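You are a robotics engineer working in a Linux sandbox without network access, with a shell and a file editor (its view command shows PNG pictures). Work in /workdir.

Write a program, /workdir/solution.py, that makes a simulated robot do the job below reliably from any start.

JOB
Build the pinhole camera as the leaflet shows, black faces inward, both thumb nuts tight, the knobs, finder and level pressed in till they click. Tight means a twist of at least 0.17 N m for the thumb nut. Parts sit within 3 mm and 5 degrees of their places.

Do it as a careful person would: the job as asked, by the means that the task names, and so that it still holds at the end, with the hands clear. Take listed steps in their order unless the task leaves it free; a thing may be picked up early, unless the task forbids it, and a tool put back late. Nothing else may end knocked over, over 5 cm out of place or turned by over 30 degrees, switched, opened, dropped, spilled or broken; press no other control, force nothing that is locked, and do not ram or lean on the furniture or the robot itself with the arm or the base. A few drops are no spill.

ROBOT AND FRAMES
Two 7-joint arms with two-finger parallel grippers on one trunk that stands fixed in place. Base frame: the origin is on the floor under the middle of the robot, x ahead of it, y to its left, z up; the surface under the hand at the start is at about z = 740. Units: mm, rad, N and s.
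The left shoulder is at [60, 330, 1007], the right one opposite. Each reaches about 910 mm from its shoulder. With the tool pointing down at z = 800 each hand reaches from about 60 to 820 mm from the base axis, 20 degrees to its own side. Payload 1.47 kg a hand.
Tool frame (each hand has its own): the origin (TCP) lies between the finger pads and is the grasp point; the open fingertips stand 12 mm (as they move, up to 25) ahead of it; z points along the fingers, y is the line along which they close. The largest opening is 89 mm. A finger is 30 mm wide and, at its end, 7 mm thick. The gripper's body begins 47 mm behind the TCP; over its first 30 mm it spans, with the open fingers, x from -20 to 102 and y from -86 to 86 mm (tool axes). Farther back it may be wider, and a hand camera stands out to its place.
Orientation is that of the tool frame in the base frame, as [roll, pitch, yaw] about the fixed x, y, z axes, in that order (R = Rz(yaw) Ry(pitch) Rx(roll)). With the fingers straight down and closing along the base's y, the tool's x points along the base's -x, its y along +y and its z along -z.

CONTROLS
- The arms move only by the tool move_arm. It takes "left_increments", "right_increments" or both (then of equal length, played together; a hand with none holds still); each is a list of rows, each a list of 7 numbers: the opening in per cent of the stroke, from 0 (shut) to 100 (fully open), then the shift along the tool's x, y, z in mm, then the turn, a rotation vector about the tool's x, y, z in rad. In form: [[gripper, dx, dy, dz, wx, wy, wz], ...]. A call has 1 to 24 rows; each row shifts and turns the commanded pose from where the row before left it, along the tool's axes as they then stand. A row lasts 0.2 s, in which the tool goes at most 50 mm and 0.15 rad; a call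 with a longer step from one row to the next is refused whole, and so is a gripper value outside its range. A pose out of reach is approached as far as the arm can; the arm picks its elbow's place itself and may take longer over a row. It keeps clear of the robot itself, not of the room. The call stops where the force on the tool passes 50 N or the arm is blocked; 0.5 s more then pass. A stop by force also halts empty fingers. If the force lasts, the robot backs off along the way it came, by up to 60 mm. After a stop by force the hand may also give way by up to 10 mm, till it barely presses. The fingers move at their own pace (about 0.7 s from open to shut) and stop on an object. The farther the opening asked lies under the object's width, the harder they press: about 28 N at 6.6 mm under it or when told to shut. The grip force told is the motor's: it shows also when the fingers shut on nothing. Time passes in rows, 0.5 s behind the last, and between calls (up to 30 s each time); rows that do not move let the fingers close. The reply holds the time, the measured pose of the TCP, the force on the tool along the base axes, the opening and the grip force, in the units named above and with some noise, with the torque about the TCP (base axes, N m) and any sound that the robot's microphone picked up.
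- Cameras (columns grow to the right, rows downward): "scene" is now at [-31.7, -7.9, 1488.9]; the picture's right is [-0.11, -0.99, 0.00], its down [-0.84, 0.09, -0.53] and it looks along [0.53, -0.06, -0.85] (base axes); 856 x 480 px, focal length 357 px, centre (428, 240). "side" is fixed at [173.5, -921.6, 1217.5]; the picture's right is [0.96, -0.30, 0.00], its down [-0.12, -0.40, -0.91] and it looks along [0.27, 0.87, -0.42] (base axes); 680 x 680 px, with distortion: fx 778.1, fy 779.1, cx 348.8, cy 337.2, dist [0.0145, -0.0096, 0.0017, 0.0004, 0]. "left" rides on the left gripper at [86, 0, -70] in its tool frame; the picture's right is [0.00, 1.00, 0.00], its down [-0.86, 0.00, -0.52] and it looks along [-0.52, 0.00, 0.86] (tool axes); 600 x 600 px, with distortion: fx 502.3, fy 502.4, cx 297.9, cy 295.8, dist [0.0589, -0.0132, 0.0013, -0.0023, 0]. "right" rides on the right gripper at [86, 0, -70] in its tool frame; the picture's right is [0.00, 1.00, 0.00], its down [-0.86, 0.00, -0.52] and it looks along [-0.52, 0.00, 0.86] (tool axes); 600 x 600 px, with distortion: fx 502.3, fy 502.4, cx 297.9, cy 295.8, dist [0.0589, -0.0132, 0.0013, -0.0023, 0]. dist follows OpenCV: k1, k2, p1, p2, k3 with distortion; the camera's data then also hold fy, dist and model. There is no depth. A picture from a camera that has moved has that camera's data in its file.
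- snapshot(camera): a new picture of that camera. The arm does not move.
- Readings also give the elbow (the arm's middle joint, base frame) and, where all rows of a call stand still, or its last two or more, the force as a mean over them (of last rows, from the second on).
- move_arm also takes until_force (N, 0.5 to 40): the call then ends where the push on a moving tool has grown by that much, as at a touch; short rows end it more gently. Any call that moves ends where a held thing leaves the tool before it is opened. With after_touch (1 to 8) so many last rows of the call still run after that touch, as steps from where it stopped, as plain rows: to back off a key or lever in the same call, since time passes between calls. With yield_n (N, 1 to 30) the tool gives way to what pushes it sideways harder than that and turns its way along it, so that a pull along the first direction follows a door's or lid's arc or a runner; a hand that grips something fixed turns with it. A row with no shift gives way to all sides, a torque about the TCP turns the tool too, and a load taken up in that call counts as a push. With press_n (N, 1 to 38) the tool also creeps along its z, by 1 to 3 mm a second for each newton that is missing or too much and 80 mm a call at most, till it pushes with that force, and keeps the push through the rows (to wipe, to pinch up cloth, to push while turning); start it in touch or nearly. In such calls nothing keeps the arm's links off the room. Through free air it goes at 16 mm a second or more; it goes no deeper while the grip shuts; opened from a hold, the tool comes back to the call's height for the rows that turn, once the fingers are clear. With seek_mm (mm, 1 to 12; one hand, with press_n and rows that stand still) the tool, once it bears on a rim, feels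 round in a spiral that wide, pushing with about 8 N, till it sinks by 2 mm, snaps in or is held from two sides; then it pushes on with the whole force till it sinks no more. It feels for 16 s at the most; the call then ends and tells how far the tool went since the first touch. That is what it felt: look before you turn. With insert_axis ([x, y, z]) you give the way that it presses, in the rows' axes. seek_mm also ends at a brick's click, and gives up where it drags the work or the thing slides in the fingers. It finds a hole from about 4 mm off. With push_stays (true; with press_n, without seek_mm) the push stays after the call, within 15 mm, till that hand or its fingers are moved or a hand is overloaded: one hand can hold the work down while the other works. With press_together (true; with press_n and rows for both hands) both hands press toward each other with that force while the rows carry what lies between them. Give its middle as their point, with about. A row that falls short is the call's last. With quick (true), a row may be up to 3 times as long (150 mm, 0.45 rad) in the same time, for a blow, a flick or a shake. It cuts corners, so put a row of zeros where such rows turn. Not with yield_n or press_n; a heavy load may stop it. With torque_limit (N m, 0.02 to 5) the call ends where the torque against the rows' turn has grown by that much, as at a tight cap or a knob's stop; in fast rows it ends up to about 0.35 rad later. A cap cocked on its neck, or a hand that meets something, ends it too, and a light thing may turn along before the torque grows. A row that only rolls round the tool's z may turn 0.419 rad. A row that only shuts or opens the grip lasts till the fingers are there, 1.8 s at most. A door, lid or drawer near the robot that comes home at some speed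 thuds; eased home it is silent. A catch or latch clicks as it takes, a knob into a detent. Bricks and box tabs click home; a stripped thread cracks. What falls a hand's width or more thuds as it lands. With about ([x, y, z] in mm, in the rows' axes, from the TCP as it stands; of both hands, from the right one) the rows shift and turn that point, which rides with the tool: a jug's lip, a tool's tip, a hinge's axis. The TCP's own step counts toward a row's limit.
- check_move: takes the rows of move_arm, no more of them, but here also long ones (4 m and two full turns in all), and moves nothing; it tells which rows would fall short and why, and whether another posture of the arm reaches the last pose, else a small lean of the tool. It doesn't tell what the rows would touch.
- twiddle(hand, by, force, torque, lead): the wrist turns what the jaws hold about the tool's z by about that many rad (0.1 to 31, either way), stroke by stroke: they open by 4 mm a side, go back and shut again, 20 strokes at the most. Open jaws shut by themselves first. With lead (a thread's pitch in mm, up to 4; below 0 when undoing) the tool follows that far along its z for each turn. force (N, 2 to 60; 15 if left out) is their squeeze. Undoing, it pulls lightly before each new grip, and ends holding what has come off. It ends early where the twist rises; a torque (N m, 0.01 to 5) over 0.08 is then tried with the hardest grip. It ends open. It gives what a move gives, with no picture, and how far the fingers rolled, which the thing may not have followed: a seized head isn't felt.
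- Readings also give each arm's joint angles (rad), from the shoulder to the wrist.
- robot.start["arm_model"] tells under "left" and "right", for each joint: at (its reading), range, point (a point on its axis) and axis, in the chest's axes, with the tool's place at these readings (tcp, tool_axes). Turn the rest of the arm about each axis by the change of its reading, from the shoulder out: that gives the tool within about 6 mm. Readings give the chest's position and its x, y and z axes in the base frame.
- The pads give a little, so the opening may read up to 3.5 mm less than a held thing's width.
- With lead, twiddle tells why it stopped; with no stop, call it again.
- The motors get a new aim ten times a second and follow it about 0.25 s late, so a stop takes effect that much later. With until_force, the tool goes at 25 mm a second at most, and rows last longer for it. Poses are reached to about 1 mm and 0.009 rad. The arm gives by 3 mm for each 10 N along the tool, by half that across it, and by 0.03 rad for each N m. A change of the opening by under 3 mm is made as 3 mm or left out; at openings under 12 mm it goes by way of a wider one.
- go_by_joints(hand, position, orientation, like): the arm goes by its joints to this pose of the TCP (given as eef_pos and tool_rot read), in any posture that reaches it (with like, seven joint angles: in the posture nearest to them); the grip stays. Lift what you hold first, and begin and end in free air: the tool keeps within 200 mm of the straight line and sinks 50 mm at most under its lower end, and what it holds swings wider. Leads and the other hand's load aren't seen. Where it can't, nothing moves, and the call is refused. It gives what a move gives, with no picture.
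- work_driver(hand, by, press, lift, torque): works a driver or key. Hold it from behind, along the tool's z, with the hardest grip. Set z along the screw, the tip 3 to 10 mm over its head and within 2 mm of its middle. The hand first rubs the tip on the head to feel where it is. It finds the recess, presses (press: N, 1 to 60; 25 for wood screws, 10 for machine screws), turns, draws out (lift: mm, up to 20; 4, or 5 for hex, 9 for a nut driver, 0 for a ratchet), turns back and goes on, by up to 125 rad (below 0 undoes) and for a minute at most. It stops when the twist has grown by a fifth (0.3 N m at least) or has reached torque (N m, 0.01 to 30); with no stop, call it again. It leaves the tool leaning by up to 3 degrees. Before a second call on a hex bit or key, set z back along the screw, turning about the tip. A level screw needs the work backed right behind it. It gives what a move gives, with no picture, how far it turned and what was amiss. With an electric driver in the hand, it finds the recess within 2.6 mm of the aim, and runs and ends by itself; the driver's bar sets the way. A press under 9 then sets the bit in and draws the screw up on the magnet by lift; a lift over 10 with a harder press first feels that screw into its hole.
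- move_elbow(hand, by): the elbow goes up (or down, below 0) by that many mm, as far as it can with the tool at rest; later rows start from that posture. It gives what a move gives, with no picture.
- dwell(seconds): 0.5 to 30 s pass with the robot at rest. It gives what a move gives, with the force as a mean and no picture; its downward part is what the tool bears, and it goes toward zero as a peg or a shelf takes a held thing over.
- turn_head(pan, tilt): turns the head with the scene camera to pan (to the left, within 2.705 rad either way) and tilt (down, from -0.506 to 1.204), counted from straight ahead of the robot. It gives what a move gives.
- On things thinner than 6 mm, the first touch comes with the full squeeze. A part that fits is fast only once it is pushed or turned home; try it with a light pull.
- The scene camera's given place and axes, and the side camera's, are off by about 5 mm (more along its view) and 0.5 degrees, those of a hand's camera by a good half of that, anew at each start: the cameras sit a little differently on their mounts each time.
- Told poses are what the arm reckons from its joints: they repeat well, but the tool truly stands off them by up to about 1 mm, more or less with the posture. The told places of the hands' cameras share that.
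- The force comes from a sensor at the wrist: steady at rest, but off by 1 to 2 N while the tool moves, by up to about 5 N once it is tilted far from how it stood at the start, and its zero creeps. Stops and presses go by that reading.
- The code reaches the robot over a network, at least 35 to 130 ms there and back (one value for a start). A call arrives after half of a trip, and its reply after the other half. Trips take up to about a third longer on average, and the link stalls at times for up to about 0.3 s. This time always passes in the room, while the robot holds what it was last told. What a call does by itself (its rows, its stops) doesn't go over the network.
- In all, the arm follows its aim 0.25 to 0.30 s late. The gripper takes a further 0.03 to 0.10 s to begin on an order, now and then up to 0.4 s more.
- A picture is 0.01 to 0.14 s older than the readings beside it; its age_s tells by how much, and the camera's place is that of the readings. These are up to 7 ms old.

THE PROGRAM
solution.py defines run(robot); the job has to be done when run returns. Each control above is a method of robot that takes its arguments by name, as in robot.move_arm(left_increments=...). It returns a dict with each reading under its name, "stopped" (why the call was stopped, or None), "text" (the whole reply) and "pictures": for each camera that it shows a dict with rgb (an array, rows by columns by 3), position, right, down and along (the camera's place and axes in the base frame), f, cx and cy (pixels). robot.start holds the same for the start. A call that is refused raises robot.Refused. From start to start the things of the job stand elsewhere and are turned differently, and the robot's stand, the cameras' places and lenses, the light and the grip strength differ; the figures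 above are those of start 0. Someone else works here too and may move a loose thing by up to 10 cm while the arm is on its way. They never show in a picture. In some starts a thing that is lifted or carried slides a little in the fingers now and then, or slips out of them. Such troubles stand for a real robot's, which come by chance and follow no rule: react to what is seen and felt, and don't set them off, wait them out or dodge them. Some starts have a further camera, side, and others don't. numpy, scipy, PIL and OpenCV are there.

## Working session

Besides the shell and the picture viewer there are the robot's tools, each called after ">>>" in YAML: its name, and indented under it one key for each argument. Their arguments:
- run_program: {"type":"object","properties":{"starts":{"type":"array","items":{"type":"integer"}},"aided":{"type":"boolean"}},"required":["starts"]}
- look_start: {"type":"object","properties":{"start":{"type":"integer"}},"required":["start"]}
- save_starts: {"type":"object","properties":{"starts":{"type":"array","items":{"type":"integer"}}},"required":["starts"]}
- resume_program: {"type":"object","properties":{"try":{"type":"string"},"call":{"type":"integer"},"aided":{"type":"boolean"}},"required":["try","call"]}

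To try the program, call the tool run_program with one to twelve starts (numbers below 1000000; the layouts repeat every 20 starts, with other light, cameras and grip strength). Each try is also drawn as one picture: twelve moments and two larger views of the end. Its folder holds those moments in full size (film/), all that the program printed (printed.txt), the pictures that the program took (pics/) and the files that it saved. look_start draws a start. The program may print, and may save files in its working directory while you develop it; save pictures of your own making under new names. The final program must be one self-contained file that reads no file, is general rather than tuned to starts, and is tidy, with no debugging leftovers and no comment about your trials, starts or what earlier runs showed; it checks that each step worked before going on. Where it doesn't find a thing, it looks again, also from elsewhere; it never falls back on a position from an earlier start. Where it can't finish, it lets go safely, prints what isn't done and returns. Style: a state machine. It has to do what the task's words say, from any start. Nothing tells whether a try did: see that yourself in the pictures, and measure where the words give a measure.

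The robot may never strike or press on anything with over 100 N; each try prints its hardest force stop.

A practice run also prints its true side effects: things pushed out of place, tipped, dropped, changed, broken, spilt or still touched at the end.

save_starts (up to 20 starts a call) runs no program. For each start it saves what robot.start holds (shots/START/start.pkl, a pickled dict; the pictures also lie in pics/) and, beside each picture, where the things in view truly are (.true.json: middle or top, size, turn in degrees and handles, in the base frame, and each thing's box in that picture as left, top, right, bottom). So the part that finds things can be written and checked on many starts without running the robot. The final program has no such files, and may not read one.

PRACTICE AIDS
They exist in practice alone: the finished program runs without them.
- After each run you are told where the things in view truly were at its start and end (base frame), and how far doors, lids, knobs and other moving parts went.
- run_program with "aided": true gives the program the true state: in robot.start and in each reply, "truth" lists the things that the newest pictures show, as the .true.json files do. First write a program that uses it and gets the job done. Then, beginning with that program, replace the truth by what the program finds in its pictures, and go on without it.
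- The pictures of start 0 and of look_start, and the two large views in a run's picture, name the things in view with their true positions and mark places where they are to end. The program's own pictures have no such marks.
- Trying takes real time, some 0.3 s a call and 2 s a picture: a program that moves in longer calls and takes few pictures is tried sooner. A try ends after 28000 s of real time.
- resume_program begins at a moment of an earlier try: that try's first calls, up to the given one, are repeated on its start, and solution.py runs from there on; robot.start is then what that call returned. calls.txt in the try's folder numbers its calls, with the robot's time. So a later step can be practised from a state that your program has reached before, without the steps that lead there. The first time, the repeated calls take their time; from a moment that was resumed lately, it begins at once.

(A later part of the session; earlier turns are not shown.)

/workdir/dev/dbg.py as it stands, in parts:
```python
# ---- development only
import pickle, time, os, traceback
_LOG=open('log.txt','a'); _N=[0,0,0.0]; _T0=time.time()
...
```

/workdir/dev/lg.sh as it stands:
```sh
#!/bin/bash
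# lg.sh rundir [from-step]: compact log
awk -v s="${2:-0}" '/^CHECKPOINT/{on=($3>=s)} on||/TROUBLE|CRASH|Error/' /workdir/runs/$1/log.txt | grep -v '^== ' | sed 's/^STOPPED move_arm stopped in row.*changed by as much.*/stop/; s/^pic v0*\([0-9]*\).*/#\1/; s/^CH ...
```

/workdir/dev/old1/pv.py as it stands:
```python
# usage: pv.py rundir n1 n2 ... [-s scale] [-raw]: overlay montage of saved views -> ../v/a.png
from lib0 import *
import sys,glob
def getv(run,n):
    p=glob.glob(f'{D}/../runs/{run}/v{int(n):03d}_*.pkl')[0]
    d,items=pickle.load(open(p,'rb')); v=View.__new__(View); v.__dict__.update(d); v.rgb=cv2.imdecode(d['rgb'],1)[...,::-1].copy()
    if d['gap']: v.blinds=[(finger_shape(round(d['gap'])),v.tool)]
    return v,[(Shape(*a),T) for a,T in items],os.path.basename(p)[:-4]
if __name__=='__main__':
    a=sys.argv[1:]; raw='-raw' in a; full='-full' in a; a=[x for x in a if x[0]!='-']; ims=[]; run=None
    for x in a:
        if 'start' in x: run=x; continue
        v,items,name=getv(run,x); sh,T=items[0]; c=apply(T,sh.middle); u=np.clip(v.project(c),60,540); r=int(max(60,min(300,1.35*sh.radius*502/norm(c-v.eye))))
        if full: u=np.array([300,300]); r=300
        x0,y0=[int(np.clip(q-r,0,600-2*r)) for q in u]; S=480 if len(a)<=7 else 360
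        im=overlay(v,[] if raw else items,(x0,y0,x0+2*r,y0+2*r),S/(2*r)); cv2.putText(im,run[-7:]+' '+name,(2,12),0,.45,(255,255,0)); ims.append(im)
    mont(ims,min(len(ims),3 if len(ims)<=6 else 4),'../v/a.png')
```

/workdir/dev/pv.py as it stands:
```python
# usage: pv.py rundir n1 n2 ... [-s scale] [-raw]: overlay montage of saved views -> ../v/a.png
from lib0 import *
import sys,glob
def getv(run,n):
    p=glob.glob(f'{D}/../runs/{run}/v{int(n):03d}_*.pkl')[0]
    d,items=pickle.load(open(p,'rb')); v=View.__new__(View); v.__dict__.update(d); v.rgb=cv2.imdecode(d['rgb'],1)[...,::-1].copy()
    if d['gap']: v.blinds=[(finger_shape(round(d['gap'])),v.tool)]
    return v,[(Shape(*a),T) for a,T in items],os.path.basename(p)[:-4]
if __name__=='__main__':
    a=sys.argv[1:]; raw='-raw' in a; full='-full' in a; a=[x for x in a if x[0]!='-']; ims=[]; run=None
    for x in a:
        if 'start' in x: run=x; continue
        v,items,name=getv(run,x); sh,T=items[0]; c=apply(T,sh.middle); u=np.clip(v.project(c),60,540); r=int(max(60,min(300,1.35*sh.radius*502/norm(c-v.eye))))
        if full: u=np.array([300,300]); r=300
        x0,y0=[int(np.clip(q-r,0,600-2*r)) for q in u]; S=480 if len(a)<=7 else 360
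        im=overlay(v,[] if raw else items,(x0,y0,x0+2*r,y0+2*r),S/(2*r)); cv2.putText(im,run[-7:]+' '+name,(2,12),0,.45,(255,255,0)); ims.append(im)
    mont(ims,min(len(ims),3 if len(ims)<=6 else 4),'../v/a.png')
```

>>> run_program:
  starts: [0,1,3,5]

```text
start 0: the program ran to its end; ended at 258 s after 190 calls; force stops 0; side effects: pc baffle0 is still touched; picture: runs/017_start0/film.png
truly, at the start (base frame, mm): camera base middle [430.0, -100.0, 790.0], turned -90.0 degrees; end block middle [330.0, -160.0, 775.0], turned 109.0 degrees; light baffle middle [441.0, 315.0, 778.0], turned -13.0 degrees; film roller middle [356.0, -448.0, 790.0], turned -91.0 degrees; end block middle [587.0, -80.0, 775.0], turned 77.0 degrees; light baffle middle [424.0, 237.0, 778.0], turned -13.0 degrees; film roller middle [354.0, -508.0, 790.0], turned -91.0 degrees; film roll middle [256.0, 193.0, 772.0], turned -66.0 degrees; empty spool middle [399.0, 130.0, 794.0], turned -103.0 degrees; front panel middle [509.0, 254.0, 779.0], turned -103.0 degrees; window panel middle [583.0, 237.0, 779.0], turned -103.0 degrees; pinhole plate middle [476.0, 112.0, 778.0], turned -103.0 degrees; sliding shutter middle [549.0, 96.0, 792.0], turned -103.0 degrees; top plate middle [498.0, -416.0, 772.0], turned -91.0 degrees; thumb nut middle [501.0, 12.0, 747.0], turned -26.0 degrees; thumb nut middle [351.0, -80.0, 747.0], turned 151.0 degrees
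truly, at the end (base frame, mm): camera base middle [434.0, -101.0, 790.0], turned -88.0 degrees; end block middle [330.0, -160.0, 775.0], turned 109.0 degrees; light baffle middle [430.0, -133.0, 802.0], turned -89.0 degrees; film roller middle [449.0, -69.0, 786.0], turned -69.0 degrees; end block middle [587.0, -80.0, 775.0], turned 77.0 degrees; light baffle middle [426.0, -70.0, 788.0], turned -88.0 degrees; film roller middle [451.0, -131.0, 786.0], turned -66.0 degrees; film roll middle [256.0, 193.0, 772.0], turned -66.0 degrees; empty spool middle [399.0, 130.0, 794.0], turned -103.0 degrees; front panel middle [509.0, 254.0, 779.0], turned -103.0 degrees; window panel middle [582.0, 237.0, 779.0], turned -103.0 degrees; pinhole plate middle [477.0, 112.0, 778.0], turned -103.0 degrees; sliding shutter middle [549.0, 96.0, 792.0], turned -103.0 degrees; top plate middle [498.0, -416.0, 772.0], turned -91.0 degrees; thumb nut middle [501.0, 12.0, 747.0], turned -26.0 degrees; thumb nut middle [351.0, -80.0, 747.0], turned 151.0 degrees
Trouble: the baffle sticks 13.7 mm over its seat

start 1: the program ran to its end; ended at 81 s after 49 calls; force stops 0; side effects: none; picture: runs/017_start1/film.png
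truly, at the start (base frame, mm): camera base middle [464.0, 74.0, 790.0], turned 88.0 degrees; end block middle [281.0, 109.0, 775.0], turned 99.0 degrees; light baffle middle [438.0, 445.0, 778.0], turned -2.0 degrees; film roller middle [380.0, -210.0, 790.0], turned -90.0 degrees; end block middle [278.0, -223.0, 775.0], turned 6.0 degrees; light baffle middle [435.0, 365.0, 778.0], turned -2.0 degrees; film roller middle [380.0, -270.0, 790.0], turned -90.0 degrees; film roll middle [351.0, 39.0, 772.0], turned -140.0 degrees; empty spool middle [431.0, 255.0, 794.0], turned -92.0 degrees; front panel middle [303.0, 314.0, 749.0], turned 96.0 degrees; window panel middle [591.0, 395.0, 779.0], turned -92.0 degrees; pinhole plate middle [511.0, 252.0, 778.0], turned -92.0 degrees; sliding shutter middle [585.0, 250.0, 792.0], turned -92.0 degrees; top plate middle [522.0, -175.0, 772.0], turned -90.0 degrees; thumb nut middle [481.0, -316.0, 747.0], turned 118.0 degrees; thumb nut middle [261.0, -130.0, 747.0], turned -52.0 degrees
truly, at the end (base frame, mm): camera base middle [464.0, 74.0, 790.0], turned 88.0 degrees; end block middle [281.0, 109.0, 775.0], turned 99.0 degrees; light baffle middle [438.0, 445.0, 778.0], turned -2.0 degrees; film roller middle [380.0, -210.0, 790.0], turned -90.0 degrees; end block middle [278.0, -223.0, 775.0], turned 6.0 degrees; light baffle middle [435.0, 365.0, 778.0], turned -2.0 degrees; film roller middle [380.0, -270.0, 790.0], turned -90.0 degrees; film roll middle [351.0, 39.0, 772.0], turned -140.0 degrees; empty spool middle [431.0, 255.0, 794.0], turned -92.0 degrees; front panel middle [303.0, 314.0, 749.0], turned 96.0 degrees; window panel middle [591.0, 395.0, 779.0], turned -92.0 degrees; pinhole plate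 middle [511.0, 252.0, 778.0], turned -92.0 degrees; sliding shutter middle [585.0, 250.0, 792.0], turned -92.0 degrees; top plate middle [522.0, -175.0, 772.0], turned -90.0 degrees; thumb nut middle [481.0, -316.0, 747.0], turned 118.0 degrees; thumb nut middle [261.0, -130.0, 747.0], turned -52.0 degrees
Trouble: no way to take the roller

start 3: the program ran to its end; ended at 731 s after 415 calls; force stops 0; side effects: none; picture: runs/017_start3/film.png
truly, at the start (base frame, mm): camera base middle [493.0, -31.0, 790.0], turned -133.0 degrees; end block middle [740.0, 126.0, 775.0], turned -1.0 degrees; light baffle middle [480.0, 385.0, 778.0], turned 0.0 degrees; film roller middle [480.0, -310.0, 790.0], turned -90.0 degrees; end block middle [335.0, -179.0, 775.0], turned -2.0 degrees; light baffle middle [480.0, 305.0, 778.0], turned 0.0 degrees; film roller middle [480.0, -370.0, 790.0], turned -90.0 degrees; film roll middle [677.0, 47.0, 772.0], turned 128.0 degrees; empty spool middle [480.0, 195.0, 794.0], turned -90.0 degrees; front panel middle [622.0, 471.0, 775.0], turned 19.0 degrees; window panel middle [635.0, 340.0, 779.0], turned -90.0 degrees; pinhole plate middle [559.0, 195.0, 778.0], turned -90.0 degrees; sliding shutter middle [634.0, 195.0, 792.0], turned -90.0 degrees; top plate middle [622.0, -275.0, 772.0], turned -90.0 degrees; thumb nut middle [597.0, 102.0, 747.0], turned -139.0 degrees; thumb nut middle [404.0, -191.0, 747.0], turned 102.0 degrees
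truly, at the end (base frame, mm): camera base middle [509.0, -49.0, 790.0], turned -155.0 degrees; end block middle [581.0, -15.0, 789.0], turned 25.0 degrees; light baffle middle [478.0, -57.0, 788.0], turned -154.0 degrees; film roller middle [544.0, -50.0, 786.0], turned -101.0 degrees; end block middle [436.0, -84.0, 789.0], turned -155.0 degrees; light baffle middle [534.0, -30.0, 788.0], turned 26.0 degrees; film roller middle [488.0, -77.0, 786.0], turned -80.0 degrees; film roll middle [557.0, -26.0, 786.0], turned 6.0 degrees; empty spool middle [461.0, -72.0, 786.0], turned -175.0 degrees; front panel middle [498.0, -27.0, 789.0], turned -155.0 degrees; window panel middle [519.0, -72.0, 789.0], turned 25.0 degrees; pinhole plate middle [500.0, -32.0, 788.0], turned -155.0 degrees; sliding shutter middle [633.0, 195.0, 792.0], turned -90.0 degrees; top plate middle [509.0, -50.0, 828.0], turned -155.0 degrees; thumb nut middle [752.0, 174.0, 747.0], turned -171.0 degrees; thumb nut middle [437.0, -84.0, 839.0], turned 51.0 degrees
Trouble: no way to take the knob

start 5: the program ran to its end; ended at 881 s after 438 calls; force stops 0; side effects: none; picture: runs/017_start5/film.png
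truly, at the start (base frame, mm): camera base middle [426.0, 107.0, 790.0], turned -100.0 degrees; end block middle [597.0, 249.0, 775.0], turned 34.0 degrees; light baffle middle [292.0, 460.0, 778.0], turned 7.0 degrees; film roller middle [455.0, -175.0, 790.0], turned -89.0 degrees; end block middle [534.0, 119.0, 775.0], turned -97.0 degrees; light baffle middle [301.0, 381.0, 778.0], turned 7.0 degrees; film roller middle [457.0, -235.0, 790.0], turned -89.0 degrees; film roll middle [612.0, 73.0, 772.0], turned 7.0 degrees; empty spool middle [314.0, 272.0, 794.0], turned -83.0 degrees; front panel middle [377.0, 425.0, 779.0], turned -83.0 degrees; window panel middle [451.0, 434.0, 779.0], turned -83.0 degrees; pinhole plate middle [393.0, 281.0, 778.0], turned -83.0 degrees; sliding shutter middle [467.0, 290.0, 792.0], turned -83.0 degrees; top plate middle [597.0, -136.0, 772.0], turned -89.0 degrees; thumb nut middle [297.0, -149.0, 747.0], turned -148.0 degrees; thumb nut middle [319.0, -319.0, 747.0], turned 85.0 degrees
truly, at the end (base frame, mm): camera base middle [426.0, 106.0, 790.0], turned -101.0 degrees; end block middle [411.0, 27.0, 789.0], turned -101.0 degrees; light baffle middle [413.0, 77.0, 788.0], turned -100.0 degrees; film roller middle [447.0, 134.0, 786.0], turned -56.0 degrees; end block middle [441.0, 185.0, 789.0], turned 79.0 degrees; light baffle middle [425.0, 138.0, 788.0], turned 79.0 degrees; film roller middle [436.0, 73.0, 786.0], turned -56.0 degrees; film roll middle [436.0, 159.0, 786.0], turned 79.0 degrees; empty spool middle [416.0, 54.0, 786.0], turned -119.0 degrees; front panel middle [402.0, 111.0, 789.0], turned -101.0 degrees; window panel middle [450.0, 101.0, 789.0], turned 79.0 degrees; pinhole plate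 middle [406.0, 110.0, 788.0], turned -101.0 degrees; sliding shutter middle [467.0, 290.0, 792.0], turned -83.0 degrees; top plate middle [425.0, 106.0, 828.0], turned -101.0 degrees; thumb nut middle [441.0, 185.0, 839.0], turned 174.0 degrees; thumb nut middle [411.0, 28.0, 839.0], turned 75.0 degrees
Trouble: no way to the part
```

```bash
cd /workdir/dev; grep -h -E "^fingers" ../runs/017_*/log.txt; ./lg.sh 017_start3 12 700 | head -c 9000; echo; echo START5; ./lg.sh 017_start5 12 700 | head -c 7000
```

```text
fingers 0.00 [-0.4 -1.0 -1.7] [83.4 0.2 -71.1] [430.3 -99.9 739.9]
fingers 0.00 [-2.2 -0.4 0.8] [84.0 -1.5 -66.5] [430.1 -100.7 739.9]
fingers 0.00 [0.9 -0.2 -3.6] [82.9 -1.4 -68.5] [463.6 74.4 739.8]
fingers 0.00 [-3.7 -0.3 2.1] [88.3 2.5 -70.1] [463.5 73.6 739.9]
fingers 0.00 [0.4 -0.3 -2.3] [86.8 0.0 -71.8] [492.5 -31.5 739.9]
fingers 0.00 [-0.4 0.9 -1.7] [84.2 0.2 -70.9] [493.3 -31.1 739.9]
fingers 0.00 [-1.9 -0.0 0.5] [88.5 -2.1 -71.0] [426.0 106.0 739.9]
fingers 0.00 [0.0 0.3 -2.2] [84.6 -1.5 -70.9] [426.4 106.8 739.9]
|CK step 12 thumb nut call 346|inspect thumb nut moved [-0.9 0.5 0.0] 0.99 zz 1.00 merit 1.65 0.79 0.86 -1.17|#55|plan thumb nut  left 2.50 tip [0.0 0.0 4.0] tilts 0.10 0.00 gap 41 early 0.00|approach thumb nut moved [-0.1 0.3 -0.0] 4.67 zz 1.00 merit 1.66 0.83 0.82 -1.00|#56|gap 24.50 25 [-0.2 -0.1 0.1]|load [-0.4 -0.1 0.0] [0.0 -0.1 0.0] 0.68 109|loose [-1.0 -0.1 0.9] [0.0 -0.9 0.0] 0.75|base [-0.5 0.4 0.0] -0.21 0.70|#57|load [-0.0 -0.0 -0.0] [-0.0 -0.0 0.0] 0.75 109|base [0.3 -0.0 0.0] 0.01 0.68|#58|aligned [-0.3 -0.4] [-0.1 -0.2 -0.1]|stop|lowered 7.70 [-0.6 -0.2] [-0.5 0.0 0.3]|STOPPED twiddle the grip shut on nothing|SOUND heard thud|TEXT time: 523.4 / left_eef_pos: [550.0, 24.6, 866.8] / left_tool_rot: [3.136, -0.016, -0.23] / left_ft_force: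 [-0.2, -0.2, 0.0] / left_mean force: [-0.31, -0.27, 0.05] / left_moment: [0.01, -0.01, 0.03] / left_finger_gap: 0.0 / left_gripper_force: 22.9 / left_joint angles: [0.759, 0.456, -0.234, 1.745, 0.127, 0.939, 0.244] / left_elbow: [195.1, 217.9, 1248.1] / right_eef_pos: [444.5, -390.1, 1176.2] / right_tool_rot: [3.136, -0.539, 0.0] / right_ft_force: [-1.2, 0.1, 0.1] / right_mean force: [-1.3, 0.05, -0.03] / right_moment: [-0.02, -0.15, -0.01] / right_finger_gap: 62.4 / right_gripper_force: 0.0 / right_joint angles: [0.998, -1.005, -0.618, 2.178, -0.784, 1.354, 0.48] / right_elbow: [-3|twiddled 5.10 0.00|base [-0.0 0.2 0.0] 0.01 0.70|base [-0.3 -0.1 0.0] 0.02 0.76|verify [0.3 -0.1 -0.8] [0.3 -0.2 0.0] 0.21 170|#59
CK step 13 thumb nut call 378|inspect thumb nut moved [-0.3 -0.4 -3.4] 21.73 zz 1.00 merit 1.67 0.85 0.81 -1.19|#60|plan thumb nut  right 2.50 tip [0.0 0.0 4.0] tilts 0.01 0.00 gap 41 early 0.00|approach thumb nut moved [-0.5 0.1 0.0] 4.34 zz 1.00 merit 1.58 0.80 0.79 -1.01|#61|gap 24.80 25 [-0.5 -0.4 -0.3]|load [-0.4 0.1 0.0] [-0.0 -0.1 0.0] 0.71 115|loose [-0.8 0.1 0.7] [-0.0 -1.0 0.0] 0.76|base [-0.0 -0.1 0.0] -0.00 0.61|#62|load [0.0 0.0 0.0] [0.0 -0.1 -0.0] 0.73 115|base [-0.1 0.3 0.0] 0.06 0.60|#63|aligned [0.4 -0.1] [0.2 0.0 -0.2]|stop|lowered 5.49 [-0.0 -0.1] [0.0 -0.6 0.7]|TEXT time: 616.5 / left_eef_pos: [442.7, 390.1, 1173.8] / left_tool_rot: [-3.138, -0.543, -0.002] / left_ft_force: [-0.3, -0.4, -0.1] / left_mean force: [-0.37, -0.56, -0.1] / left_moment: [0.04, -0.04, 0.07] / left_finger_gap: 52.9 / left_gripper_force: 0.1 / left_joint angles: [0.49, -0.794, -0.429, 2.236, -0.396, 1.112, 0.173] / left_elbow: [-84.0, 431.8, 1247.1] / right_eef_pos: [438.0, -90.8, 864.1] / right_tool_rot: [-3.138, 0.001, -1.984] / right_ft_force: [0.0, -0.3, 0.1] / right_mean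 force: [-0.15, -0.14, -0.03] / right_moment: [0.04, 0.0, -0.01] / right_finger_gap: 37.6 / right_gripper_force: 0.0 / right_joint angles: [2.524, -0.187, -1.941, 2.276, -0.244, 0.81, 2.731] / right_elbo|twiddled 2.99 37.60|base [0.6 0.1 0.0] -0.09 0.55|TEXT time: 685.9 / left_eef_pos: [442.7, 390.1, 1173.8] / left_tool_rot: [-3.138, -0.543, -0.002] / left_ft_force: [-0.1, -0.7, 0.1] / left_mean force: [-0.11, -0.68, 0.0] / left_moment: [0.09, -0.02, 0.09] / left_finger_gap: 52.9 / left_gripper_force: 0.1 / left_joint angles: [0.489, -0.792, -0.429, 2.236, -0.394, 1.112, 0.173] / left_elbow: [-84.0, 431.8, 1247.1] / right_eef_pos: [436.9, -90.4, 861.1] / right_tool_rot: [3.133, -0.007, -1.988] / right_ft_force: [-0.3, -0.2, -0.2] / right_mean force: [-0.49, -0.28, -0.49] / right_moment: [0.03, -0.04, 0.0] / right_finger_gap: 37.6 / right_gripper_force: 0.0 / right_joint angles: [2.541, -0.209, -1.955, 2.267, -0.26, 0.822, 2.747] / right_elb|twiddled -0.01 37.60|base [-0.9 -0.2 0.0] -0.76 0.59|STOPPED twiddle the twist at the wrist rose to the torque asked for|TEXT time: 722.6 / left_eef_pos: [442.7, 390.1, 1173.8] / left_tool_rot: [-3.138, -0.543, -0.002] / left_ft_force: [-0.2, -0.5, 0.0] / left_mean force: [-0.28, -0.74, -0.02] / left_moment: [0.08, -0.02, 0.09] / left_finger_gap: 52.9 / left_gripper_force: 0.0 / left_joint angles: [0.489, -0.792, -0.429, 2.238, -0.393, 1.112, 0.171] / left_elbow: [-83.9, 431.1, 1247.0] / right_eef_pos: [435.8, -84.1, 862.3] / right_tool_rot: [-3.138, -0.002, 0.566] / right_ft_force: [-0.1, -0.4, -0.4] / right_mean force: [-0.13, -0.23, -0.36] / right_moment: [0.06, -0.02, -0.01] / right_finger_gap: 36.4 / right_gripper_force: 0.0 / right_joint angles: [2.33, -0.616, -1.651, 2.227, -0.747, 1.004, 0.557] / right|twiddled 1.19 36.40|base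 [0.0 -0.1 -0.0] -0.50 0.08|base [0.7 0.1 -0.0] -0.41 0.10|base moved [16.3 -17.6 0.0] 0.65|verify [0.1 -0.4 -0.4] [0.3 -0.4 0.0] 0.81 170|#64
CK step 14 knob call 412|inspect knob moved [-7.9 2.5 8.3] 112.95 zz -1.00 merit 1.48 0.87 0.60 -0.54|#65|TROUBLE no way to take the knob|

START5
|CK step 12 thumb nut call 330|inspect thumb nut moved [-1.0 -1.0 0.0] 27.96 zz 1.00 merit 1.47 0.70 0.76 -1.06|#55|plan thumb nut  right 2.80 tip [0.0 0.0 4.0] tilts 0.01 0.00 gap 41 early 0.00|approach thumb nut moved [0.3 -0.1 -0.0] 2.15 zz 1.00 merit 1.58 0.78 0.80 -1.01|#56|gap 24.50 25 [-0.3 0.0 0.6]|load [-0.5 0.0 0.0] [0.0 -0.1 -0.0] 0.70 109|loose [-0.9 0.1 0.7] [0.0 -0.9 -0.0] 0.76|base [-0.4 0.2 0.0] -0.05 0.60|#57|load [0.0 0.0 0.0] [0.0 -0.1 -0.0] 0.72 109|base [0.1 0.0 0.0] -0.02 0.63|#58|aligned [-0.0 -0.4] [0.3 0.0 0.3]|stop|lowered 5.58 [0.2 -0.1] [-0.6 0.4 0.3]|TEXT time: 538.3 / left_eef_pos: [441.1, 387.4, 1173.5] / left_tool_rot: [3.136, -0.534, 0.009] / left_ft_force: [-1.3, -0.1, 0.2] / left_mean force: [-1.34, -0.1, 0.2] / left_moment: [0.03, -0.14, 0.02] / left_finger_gap: 52.9 / left_gripper_force: 0.0 / left_joint angles: [-2.536, 0.831, 2.66, 2.227, -0.475, 1.157, 0.253] / left_elbow: [-77.9, 454.8, 1239.2] / right_eef_pos: [438.6, 186.7, 864.4] / right_tool_rot: [3.14, -0.012, -2.18] / right_ft_force: [-0.3, -0.1, 0.4] / right_mean force: [-0.36, -0.12, 0.34] / right_moment: [0.02, -0.04, 0.01] / right_finger_gap: 37.4 / right_gripper_force: 0.0 / right_joint angles: [1.203, 0.726, -0.382, 1.347, 0.279, 1.133, 2.967] / right_elbow: [160.|twiddled 3.18 37.40|base [0.2 0.9 0.0] -0.09 0.46|TEXT time: 599.4 / left_eef_pos: [441.1, 387.4, 1173.5] / left_tool_rot: [3.136, -0.534, 0.009] / left_ft_force: [-1.1, -0.1, 0.6] / left_mean force: [-1.14, -0.13, 0.29] / left_moment: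 [0.01, -0.1, 0.02] / left_finger_gap: 52.9 / left_gripper_force: 0.0 / left_joint angles: [-2.534, 0.831, 2.66, 2.227, -0.476, 1.159, 0.255] / left_elbow: [-78.0, 456.0, 1238.8] / right_eef_pos: [440.7, 187.2, 861.9] / right_tool_rot: [3.129, -0.005, -2.014] / right_ft_force: [-0.2, 0.1, 0.6] / right_mean force: [-0.02, 0.5, 0.34] / right_moment: [-0.01, -0.02, -0.01] / right_finger_gap: 37.4 / right_gripper_force: 0.0 / right_joint angles: [1.114, 0.712, -0.258, 1.349, 0.199, 1.112, 2.84] / right_elbow: [174|twiddled 0.68 37.40|base [1.0 1.1 0.0] -0.09 0.42|STOPPED twiddle the twist at the wrist rose to the torque asked for|TEXT time: 623.8 / left_eef_pos: [441.1, 387.4, 1173.5] / left_tool_rot: [3.136, -0.534, 0.009] / left_ft_force: [-0.9, -0.2, 0.5] / left_mean force: [-1.12, -0.17, 0.43] / left_moment: [0.01, -0.07, 0.03] / left_finger_gap: 52.9 / left_gripper_force: 0.0 / left_joint angles: [-2.534, 0.831, 2.66, 2.225, -0.476, 1.159, 0.255] / left_elbow: [-78.0, 456.0, 1238.8] / right_eef_pos: [440.7, 187.2, 861.7] / right_tool_rot: [3.138, 0.01, -0.932] / right_ft_force: [-0.6, 0.3, 0.2] / right_mean force: [-0.46, 0.36, 0.35] / right_moment: [-0.03, -0.08, 0.0] / right_finger_gap: 37.4 / right_gripper_force: 0.0 / right_joint angles: [0.972, 0.691, -0.054, 1.365, 0.051, 1.087, 1.838] / right_elbow: [190.|twiddled 0.48 37.40|base [0.4 0.2 0.0] -0.66 0.39|base [0.5 0.8 0.0] -0.93 0.56|verify [-0.4 0.2 0.3] [0.0 0.1 0.0] 0.76 170|#59
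CK step 13 thumb nut call 359|inspect thumb nut moved [-0.9 -0.4 0.0] 1.00 zz 1.00 merit 1.64 0.77 0.87 -1.13|#60|plan thumb nut  right 2.50 tip [0.0 0.0 4.0] tilts 0.07 0.00 gap 41 early 0.00|approach thumb nut moved [-0.2 0.2 -0.0] 1.15 zz 1.00 merit 1.61 0.84 0.77 -0.97|#61|gap 24.80 25 [-0.5 0.3 0.2]|load [-0.6 -0.0 0.0] [-0.0 -0.1 -0.0] 0.63 115|loose [-0.8 -0.0 0.5] [-0.0 -0.8 -0.0] 0.65|base [0.7 0.3 0.0] 0.16 0.57|#62|load [0.0 -0.0 0.0] [-0.1 -0.1 -0.0] 0.61 114|base [-0.1 -0.0 0.0] 0.21 0.53|#63|aligned [0.2 0.5] [-0.1 0.1 0.2]|stop|lowered 5.98 [-0.2 0.5] [-0.8 0.1 1.3]|TEXT time: 715.3 / left_eef_pos: [441.1, 387.4, 1173.5] / left_tool_rot: [3.136, -0.534, 0.009] / left_ft_force: [-1.6, -0.3, 0.3] / left_mean force: [-1.43, -0.05, 0.33] / left_moment: [0.03, -0.17, 0.03] / left_finger_gap: 52.9 / left_gripper_force: 0.1 / left_joint angles: [-2.531, 0.833, 2.658, 2.225, -0.478, 1.159, 0.257] / left_elbow: [-78.0, 456.0, 1238.8] / right_eef_pos: [411.2, 28.4, 864.0] / right_tool_rot: [3.14, 0.001, -2.017] / right_ft_force: [-0.1, 0.0, 0.4] / right_mean force: [-0.17, -0.01, 0.37] / right_moment: [0.02, -0.01, -0.01] / right_finger_gap: 37.4 / right_gripper_force: 0.0 / right_joint angles: [0.86, 0.23, -0.068, 2.068, 0.024, 0.843, 2.794] / right_elbow: [140.|twiddled 3.48 37.40|base [-0.5 -0.8 -0.0] 0.21 0.47|TEXT time: 777.5 / left_eef_pos: [441.1, 387.4, 1173.5] / left_tool_rot: [3.136, -0.534, 0.009] / left_ft_force: [-1.7, 0.0, 0.5] / left_mean force: [-1.49, 0.02, 0.53] / left_moment: [0.0, -0.16, 0.01] / left_finger_gap: 52.9 / left_gripper_force: 0.0 / left_joint angles: [-2.531, 0.833, 2.658, 2.225, -0.48, 1.161, 0.258] / left_elbow: [-78.1, 457.1, 1238.0] / right_eef_pos: [410.6, 28.1, 861.5] / right_tool_rot: [-3.138, 0.002, -2.016] / right_ft_force: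 [-0.2, 0.4, 0.3] / right_mean force: [-0.25, 0.39, 0.43] / right_moment: [-0.05, -0.02, -0.01] / right_finger_gap: 37.1 / right_gripper_force: 0.1 / right_joint angles: [0.768, 0.232, 0.03, 2.073, -0.012, 0.834, 2.82] / right_elbow: [143.8,|twiddled 0.98 37.10|base [-0.9 -1.1 -0.0] 0.19 0.48|STOPPED twiddle the twist at the wrist rose to the torque asked for|TEXT time: 813.5 / left_eef_pos: [441.1, 387.4, 1173.5] / left_tool_rot: [3.136, -0.534, 0.009] / left_ft_force: [-1.7, 0.0, 0.5] / left_mean force: [-1.72, -0.12, 0.49] / left_moment: [0.01, -0.16, 0.0] / left_finger_gap: 52.9 / left_gripper_force: 0.0 / left_joint angles: [-2.529, 0.833, 2.656, 2.225, -0.48, 1.161, 0.258] / left_elbow: [-78.1, 457.1, 1238.0] / right_eef_pos: [410.3, 28.2, 860.4] / right_tool_rot: [-3.14, -0.003, -0.552] / right_ft_force: [-0.4, 0.3, 0.2] / right_mean force: [-0.26, 0.39, 0.32] / right_moment: [-0.03, -0.06, 0.0] / right_finger_gap: 37.4 / right_gripper_force: 0.1 / right_joint angles: [0.604, 0.239, 0.202, 2.073, -0.068, 0.833, 1.398] / right_elbow: [152.1|twiddled -0.12 37.40|base [-0.9 -1.6 0.0] -0.22 0.51|base [0.0 -0.2 0.0] -0.01 0.64|verify [-0.6 0.0 -0.1] [-0.7 0.5 0.0] 0.79 169|#64
CK step 14 knob call 392|inspect knob moved [-2.0 0.1 1.6] 11.37 zz 0.04 merit 1.48 0.88 0.60 -0.60|#65|plan knob  left 7.27 tip [3.8 0.0 11.5] tilts 27.56 60.00 gap 40.40 early 4.00|approach knob moved [-0.9 -0.8 -0.1] 0.26 zz 0.04 merit 1.58 0.88 0.71 -0.52|#66|gap 24.10 24.40 [0.7 -0.2 0.7]|load [-1.1 -0.1 -0.0] [0.0 -0.2 -0.0] 0.76 78|loose [-0.5 -0.1 -0.1] [0.0 -1.6 -0.0] 0.87|base [1.5 -1.4 0.0] 1.03 0.86|host [0.1 0.0 -0.0] 0.00 0.96|#67|load [-0.0 -0.0 0.0] [0.0 -0.0 -0.0] 0.85 78|base [-1.4 0.3 -0.0] -1.12 0.62|host [0.1 -0.1 -0.0] 0.01 0.64|#68|aligned [0.2 -0.4] [0.2 -0.1 0.0]|lowered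 4.32 [0.1 0.2] [-0.1 -1.3 0.4]|stop|touch 15.57|TEXT time: 861.1 / left_eef_pos: [438.4, 155.5, 887.2] / left_tool_rot: [3.136, 0.005, 1.389] / left_ft_force: [-7.2, 4.6, 30.6] / left_mean force: [-6.04, 3.94, 25.86] / left_moment: [0.05, 0.07, 0.0] / left_finger_gap: 0.0 / left_gripper_force: 22.5 / left_joint angles: [-1.85, 0.105, 2.288, 2.365, -0.101, 0.843, 1.897] / left_elbow: [99.1, 337.0, 1301.9] / rig
```

```bash
cd /workdir/dev; cat > st.sh <<'E'
#!/bin/bash
# per-step retries and verify supports
for r in "$@"; do echo -n "$r: "; awk '/^CHECKPOINT/{if(n!="")printf "%s%s r%d %s| ",n,s,r,v; n=substr($4,1,4); r=0; v=""; s=""} /^retry/{r++} /^plan.*STAGE/{s=s"S"} /^verify/{v=$(NF-1)} /^TROUBLE|^CRASH/{s=s"!"} END{printf "%s%s r%d %s\n",n,s,r,v}' /workdir/runs/$r/log.txt; done
E
chmod +x st.sh; ./st.sh 017_start0 017_start3 017_start5; ./lg.sh 017_start5 14 120 | tr '|' '\n' | tail -22 | tr '\n' '|'; echo; ./lg.sh 017_start0 2 | head -c 3500; echo; tail -5 ../runs/017_start1/log.txt | cut -c1-300; sed -i 's/^            if name not in(.move_arm.*$/            x={k:r[k] for k in r if not re.search("eef_pos|tool_rot|ft_force|mean force|moment|finger_gap|gripper_force|joint|elbow|chest|head pan|^time|^text|^pictures|^stopped|heard|truth",k)}\n            if x and name not in("snapshot","check_move") and (name!="move_arm" or "press_n" in k or "torque_limit" in k): note("TEXT",x)/; s/^import pickle, time, os, traceback/import pickle, time, os, traceback, re/' dbg.py; grep -n "TEXT" dbg.py
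```

```text
017_start0: roll r0 0.82| roll r0 0.80| baff r0 0.90| baff! r14 
017_start3: roll r0 0.88| roll r0 0.86| baff r0 0.94| baff r0 0.93| film r0 0.70| spoo r0 0.83| end r0 0.73| end r0 0.61| fron r0 0.73| wind r0 0.96| pinh r0 0.68| top r0 0.88| thum r0 0.21| thum r0 0.81| knob! r0 
017_start5: roll r0 0.90| roll r0 0.90| baff r0 0.96| baff r0 0.94| film r0 0.78| spoo r0 0.76| end r0 0.77| end r0 0.72| fron r0 0.77| wind r0 0.96| pinh r0 0.75| top r0 0.84| thum r0 0.76| thum r0 0.79| knob r0 0.75| knob! r0 
host [0.1 0.0 -0.0] 0.00 0.96|#67|load [-0.0 -0.0 0.0] [0.0 -0.0 -0.0] 0.85 78|base [-1.4 0.3 -0.0] -1.12 0.62|host [0.1 -0.1 -0.0] 0.01 0.64|#68|aligned [0.2 -0.4] [0.2 -0.1 0.0]|lowered 4.32 [0.1 0.2] [-0.1 -1.3 0.4]|stop|touch 15.57|TEXT time: 861.1 / left_eef_pos: [438.4, 155.5, 887.2] / left_tool_rot: [3.136, 0.005, 1.389] / left_ft_force: [-7.2, 4.|pressed 15.17 [-7.2 4.6 30.6]|base [0.3 0.1 0.0] -0.12 0.62|verify [-1.2 -2.4 -2.1] [-0.3 -2.2 -0.0] 0.75 125|#69|CK step 15 knob call 424|inspect knob moved [-1.2 -0.2 0.5] 2.56 zz -0.02 merit 1.49 0.95 0.54 -0.75|#70|plan knob  left 7.92 tip [0.6 0.0 8.4] tilts 46.02 45.00 gap 40.40 early 4.00|no route left [316.1 -257.1 799.3]|TROUBLE no way to the part||
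|CK step 2 baffle call 88|plan baffle  right 2.51 tip [0.0 0.0 47.5] tilts 0.00 0.00 gap 24 early 0.00|approach baffle moved [0.4 0.2 0.0] 0.24 zz 1.00 merit 1.57 0.92 0.65 -1.50|#9|gap 8.10 8 [0.1 0.6 0.1]|load [-0.4 0.0 -0.0] [0.0 -0.1 0.0] 0.85 68|loose [1.0 0.0 -0.1] [0.0 -1.3 0.0] 0.88|base [0.4 0.0 0.0] -0.05 0.76|#10|load [0.6 0.0 0.0] [-0.0 0.0 0.0] 0.65 9|base [-0.1 0.2 0.0] -0.04 0.76|#11|aligned [-0.0 -0.3] [-0.3 -0.1 0.1]|stop|lowered 0.40 [-0.3 -0.4] [0.1 0.7 0.3]|base [0.1 0.3 0.0] 0.14 0.75|verify [-0.2 0.5 0.5] [0.3 -0.2 0.1] 0.90 67|#12
CK step 3 baffle call 110|plan baffle  left 2.57 tip [0.0 0.0 47.5] tilts 0.00 0.00 gap 24 early 0.00|approach baffle moved [-0.0 0.4 0.0] 0.11 zz 1.00 merit 1.62 0.90 0.72 -1.53|#13|gap 8.10 8 [0.0 -0.1 0.1]|load [-0.1 -0.1 -0.0] [0.1 0.0 -0.0] 0.52 69|loose [1.5 -0.1 -2.0] [-0.1 2.3 -0.0] 0.65|base [-0.9 0.8 -0.0] 0.07 0.73|#14|load [-0.0 -0.0 0.0] [-0.0 -0.0 -0.0] 0.36 83|base [0.3 -0.3 0.0] -0.00 0.70|#15|aligned [-0.4 -0.3] [0.3 -0.2 0.1]|stop|lowered 16.34 [0.1 -0.5] [-0.7 -0.3 1.0]|load [-0.6 -0.0 -0.0] [-0.1 -0.0 0.0] 0.20 73|base [1.0 -0.1 0.0] 0.38 0.72|#16|retry 1 missed [-0.5 -0.2] aim [0.2 0.0]|stop|lowered 13.82 [0.0 -0.1] [-0.6 0.0 0.6]|retry 2 missed [0.0 -0.1] aim [0.8 0.0]|stop|lowered 13.72 [1.2 1.4] [-0.7 0.1 0.5]|retry 3 missed [1.2 1.4] aim [0.8 0.0]|stop|lowered 13.92 [1.3 0.3] [-0.2 0.0 0.4]|retry 4 missed [1.3 0.3] aim [0.5 0.0]|stop|lowered 13.72 [0.1 0.4] [-0.2 -0.3 0.2]|load [-0.4 0.0 -0.0] [-0.0 -0.0 0.0] 0.24 71|base [0.9 -0.1 0.0] 0.56 0.68|#17|retry 5 missed [-0.7 0.6] aim [0.5 0.0]|stop|lowered 13.84 [0.5 0.1] [-0.5 0.0 0.5]|retry 6 missed [0.5 0.1] aim [-1.2 0.0]|stop|lowered 13.74 [-1.3 0.1] [-0.4 -0.2 0.4]|retry 7 missed [-1.3 0.1] aim [0.8 -0.5]|stop|lowered 13.94 [0.6 -0.4] [-0.2 0.1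 0.4]|retry 8 missed [0.6 -0.4] aim [0.2 0.8]|stop|lowered 13.84 [0.4 1.5] [-0.2 -0.2 0.9]|load [-0.1 -0.0 0.0] [-0.0 -0.0 -0.0] 0.19 71|base [-0.2 -0.2 0.0] 0.03 0.67|#18|retry 9 missed [0.7 1.7] aim [0.2 0.8]|stop|lowered 13.74 [0.7 0.5] [-0.5 -0.2 0.6]|retry 10 missed [0.7 0.5] aim [0.0 0.8]|stop|lowered 13.84 [-0.2 0.3] [-0.5 -0.4 0.9]|retry 11 missed [-0.2 0.3] aim [-0.2 -1.0]|stop|lowered 13.64 [-0.3 -0.8] [-0.1 -0.3 0.6]|retry 12 missed [-0.3 -0.8] aim [1.5 -0.5]|stop|lowered 13.74 [1.9 -0.4] [-1.0 0.0 0.8]|load [0.3 0.0 0.0] [-0.0 0.0 0.0] 0.22 71|base [0.6 -0.2 0.0] 0.34 0.68|#19|retry 13 missed [0.8 -0.0] aim [-1.2 -0.8]|stop|lowered 13.63 [-1.0 -0.2] [-0.4 -0.4 0.0]|retry 14 missed [-1.0 -0.2] aim [1.5 -0.5]|stop|lowered 13.73 [1.2 -1.5] [-0.1 -0.2 0.5]|TROUBLE the baffle sticks 13.7 mm over its seat|

== approach call 46 t 69 real 135
approach roller moved [-108.0 -42.6 -18.0] 94.01 zz 1.00 merit 1.49 0.56 0.94 -1.06
pic v001_approach
== make_plan call 49 t 80 real 142
TROUBLE no way to take the roller
35:            if x and name not in("snapshot","check_move") and (name!="move_arm" or "press_n" in k or "torque_limit" in k): note("TEXT",x)
```

```bash
cd /workdir/dev; export OMP_NUM_THREADS=1; python pv.py 017_start0 14 15 16 017_start5 67 68 69; cp ../v/a.png ../v/b.png; python pv.py 017_start1 1 017_start3 58 59 -full
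```

```text
(no output)
```

View /workdir/v/b.png

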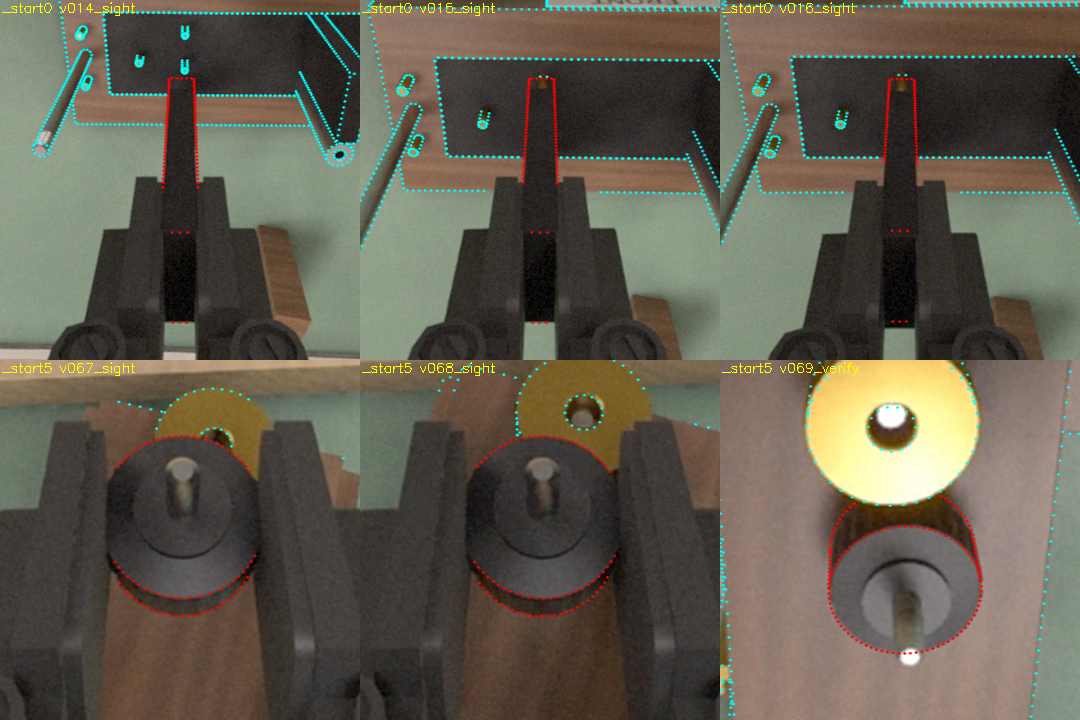

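View /workdir/v/a.png

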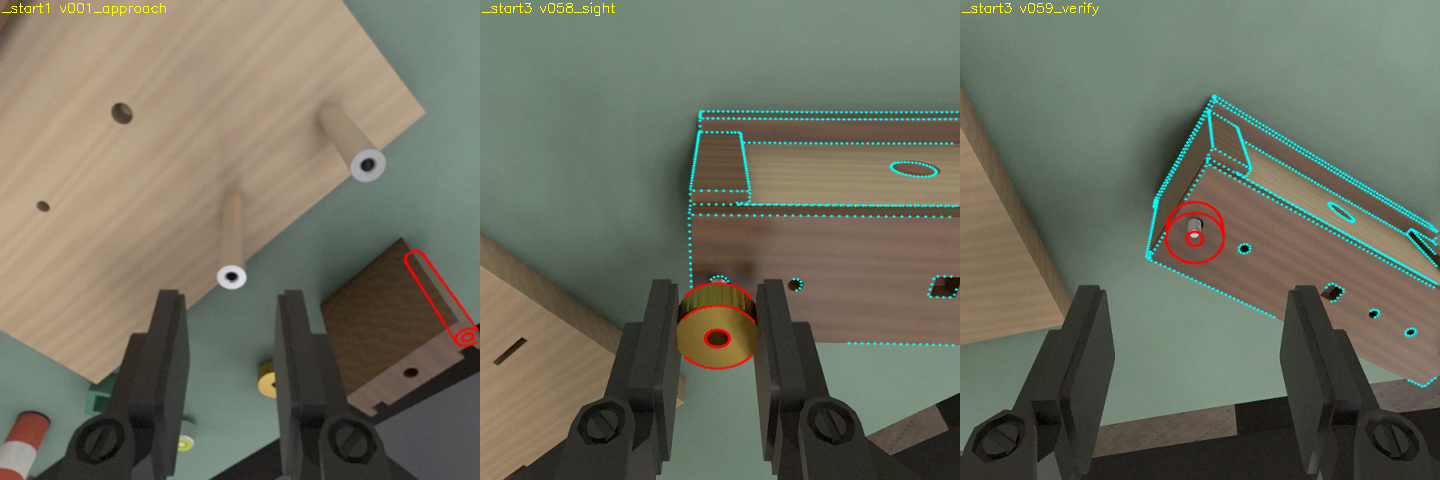

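```bash
cd /workdir/dev; export OMP_NUM_THREADS=1; python pv.py 017_start5 65 66 70 017_start3 65;  grep -h -E "^(loose|load)" ../runs/017_start[35]/log.txt | grep -B1 loose | grep -v '^--' | paste - - | awk '{print}' | cut -c1-120
```

```text
load [0.1 -0.0 0.0] [-0.0 -0.1 -0.0] 0.65 62	loose [0.0 0.0 0.1] [-0.0 -0.2 -0.0] 0.66
load [-0.4 0.0 -0.0] [-0.0 0.2 -0.0] 0.68 64	loose [-0.2 0.0 -0.3] [-0.0 0.3 -0.0] 0.72
load [-0.4 -0.1 0.0] [0.1 -0.1 -0.0] 0.90 67	loose [0.6 -0.1 -0.4] [0.1 -1.0 -0.0] 0.94
load [-0.1 -0.1 0.0] [0.0 -0.1 -0.0] 0.88 67	loose [0.5 -0.1 -0.2] [0.0 -0.8 -0.0] 0.92
load [-0.1 -0.1 -0.0] [0.0 -0.0 -0.0] 0.65 343	loose [0.9 -0.1 -0.9] [-0.0 -0.7 -0.0] 0.67
load [-0.6 -0.1 -0.0] [0.2 -0.1 0.1] 0.73 234	loose [0.7 -0.2 -1.2] [0.2 -0.5 0.1] 0.79
load [-0.0 -0.2 0.0] [0.0 0.0 0.1] 0.81 182	loose [-0.1 -0.2 0.1] [0.0 0.1 0.1] 0.82
load [-0.2 0.1 -0.1] [-0.0 0.3 0.0] 0.67 611	loose [-0.1 0.1 -0.1] [-0.0 0.6 0.0] 0.70
load [0.2 -0.1 -0.0] [0.2 -0.0 0.0] 0.62 382	loose [0.3 -0.1 -0.0] [0.2 -0.8 0.0] 0.63
load [0.3 -0.2 -0.0] [-0.0 -0.1 -0.1] 0.94 91	loose [0.4 -0.2 -0.8] [-0.0 -0.2 -0.1] 0.97
load [-0.1 -0.0 -0.0] [0.1 -0.0 -0.0] 0.50 83	loose [0.7 -0.0 -0.5] [0.1 -1.0 -0.0] 0.55
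load [-0.2 0.1 -0.1] [0.0 0.0 -0.2] 0.81 190	loose [-0.0 0.1 -0.4] [-0.0 0.3 -0.1] 0.87
load [-0.4 -0.1 0.0] [0.0 -0.1 0.0] 0.68 109	loose [-1.0 -0.1 0.9] [0.0 -0.9 0.0] 0.75
load [-0.4 0.1 0.0] [-0.0 -0.1 0.0] 0.71 115	loose [-0.8 0.1 0.7] [-0.0 -1.0 0.0] 0.76
load [-0.6 0.0 -0.0] [-0.1 0.1 -0.0] 0.78 65	loose [-0.1 0.0 -0.5] [-0.1 -0.0 -0.0] 0.80
load [-0.6 -0.0 -0.0] [-0.0 0.2 0.0] 0.79 65	loose [-0.3 -0.0 -0.3] [-0.0 0.2 0.0] 0.81
load [-0.4 -0.0 -0.0] [0.1 -0.1 -0.0] 0.89 66	loose [1.3 -0.1 -0.7] [0.1 -1.3 -0.0] 0.92
load [-0.1 -0.0 -0.0] [-0.0 -0.1 -0.0] 0.89 68	loose [1.2 -0.0 -0.3] [-0.0 -1.2 -0.0] 0.93
load [-0.4 -0.0 -0.0] [-0.2 0.3 -0.0] 0.62 339	loose [0.4 -0.1 -0.9] [-0.2 0.1 0.0] 0.68
load [-0.2 -0.1 -0.0] [-0.1 0.1 0.0] 0.67 258	loose [0.5 -0.1 -0.8] [-0.1 -0.1 0.0] 0.71
load [-0.5 -0.0 -0.1] [-0.0 0.4 0.0] 0.75 178	loose [-0.0 -0.1 -0.5] [-0.0 0.2 0.0] 0.81
load [-0.3 -0.1 -0.1] [-0.1 -0.2 0.1] 0.74 178	loose [0.4 -0.1 -0.5] [-0.1 -0.6 0.2] 0.85
load [-0.3 -0.1 -0.0] [-0.1 0.1 0.1] 0.62 452	loose [0.2 -0.1 -0.7] [-0.0 -0.0 0.1] 0.65
load [0.2 -0.0 -0.0] [-0.0 -0.1 0.1] 0.90 98	loose [0.5 -0.1 -1.5] [-0.0 -0.3 0.1] 0.99
load [0.4 0.0 -0.0] [-0.1 0.0 -0.0] 0.66 113	loose [1.6 0.0 -2.1] [-0.1 -1.2 -0.0] 0.70
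load [0.1 -0.0 -0.1] [0.0 -0.1 0.1] 0.65 192	loose [0.6 0.0 -0.7] [-0.0 0.2 0.3] 0.88
load [-0.5 0.0 0.0] [0.0 -0.1 -0.0] 0.70 109	loose [-0.9 0.1 0.7] [0.0 -0.9 -0.0] 0.76
load [-0.6 -0.0 0.0] [-0.0 -0.1 -0.0] 0.63 115	loose [-0.8 -0.0 0.5] [-0.0 -0.8 -0.0] 0.65
load [-1.1 -0.1 -0.0] [0.0 -0.2 -0.0] 0.76 78	loose [-0.5 -0.1 -0.1] [0.0 -1.6 -0.0] 0.87
```

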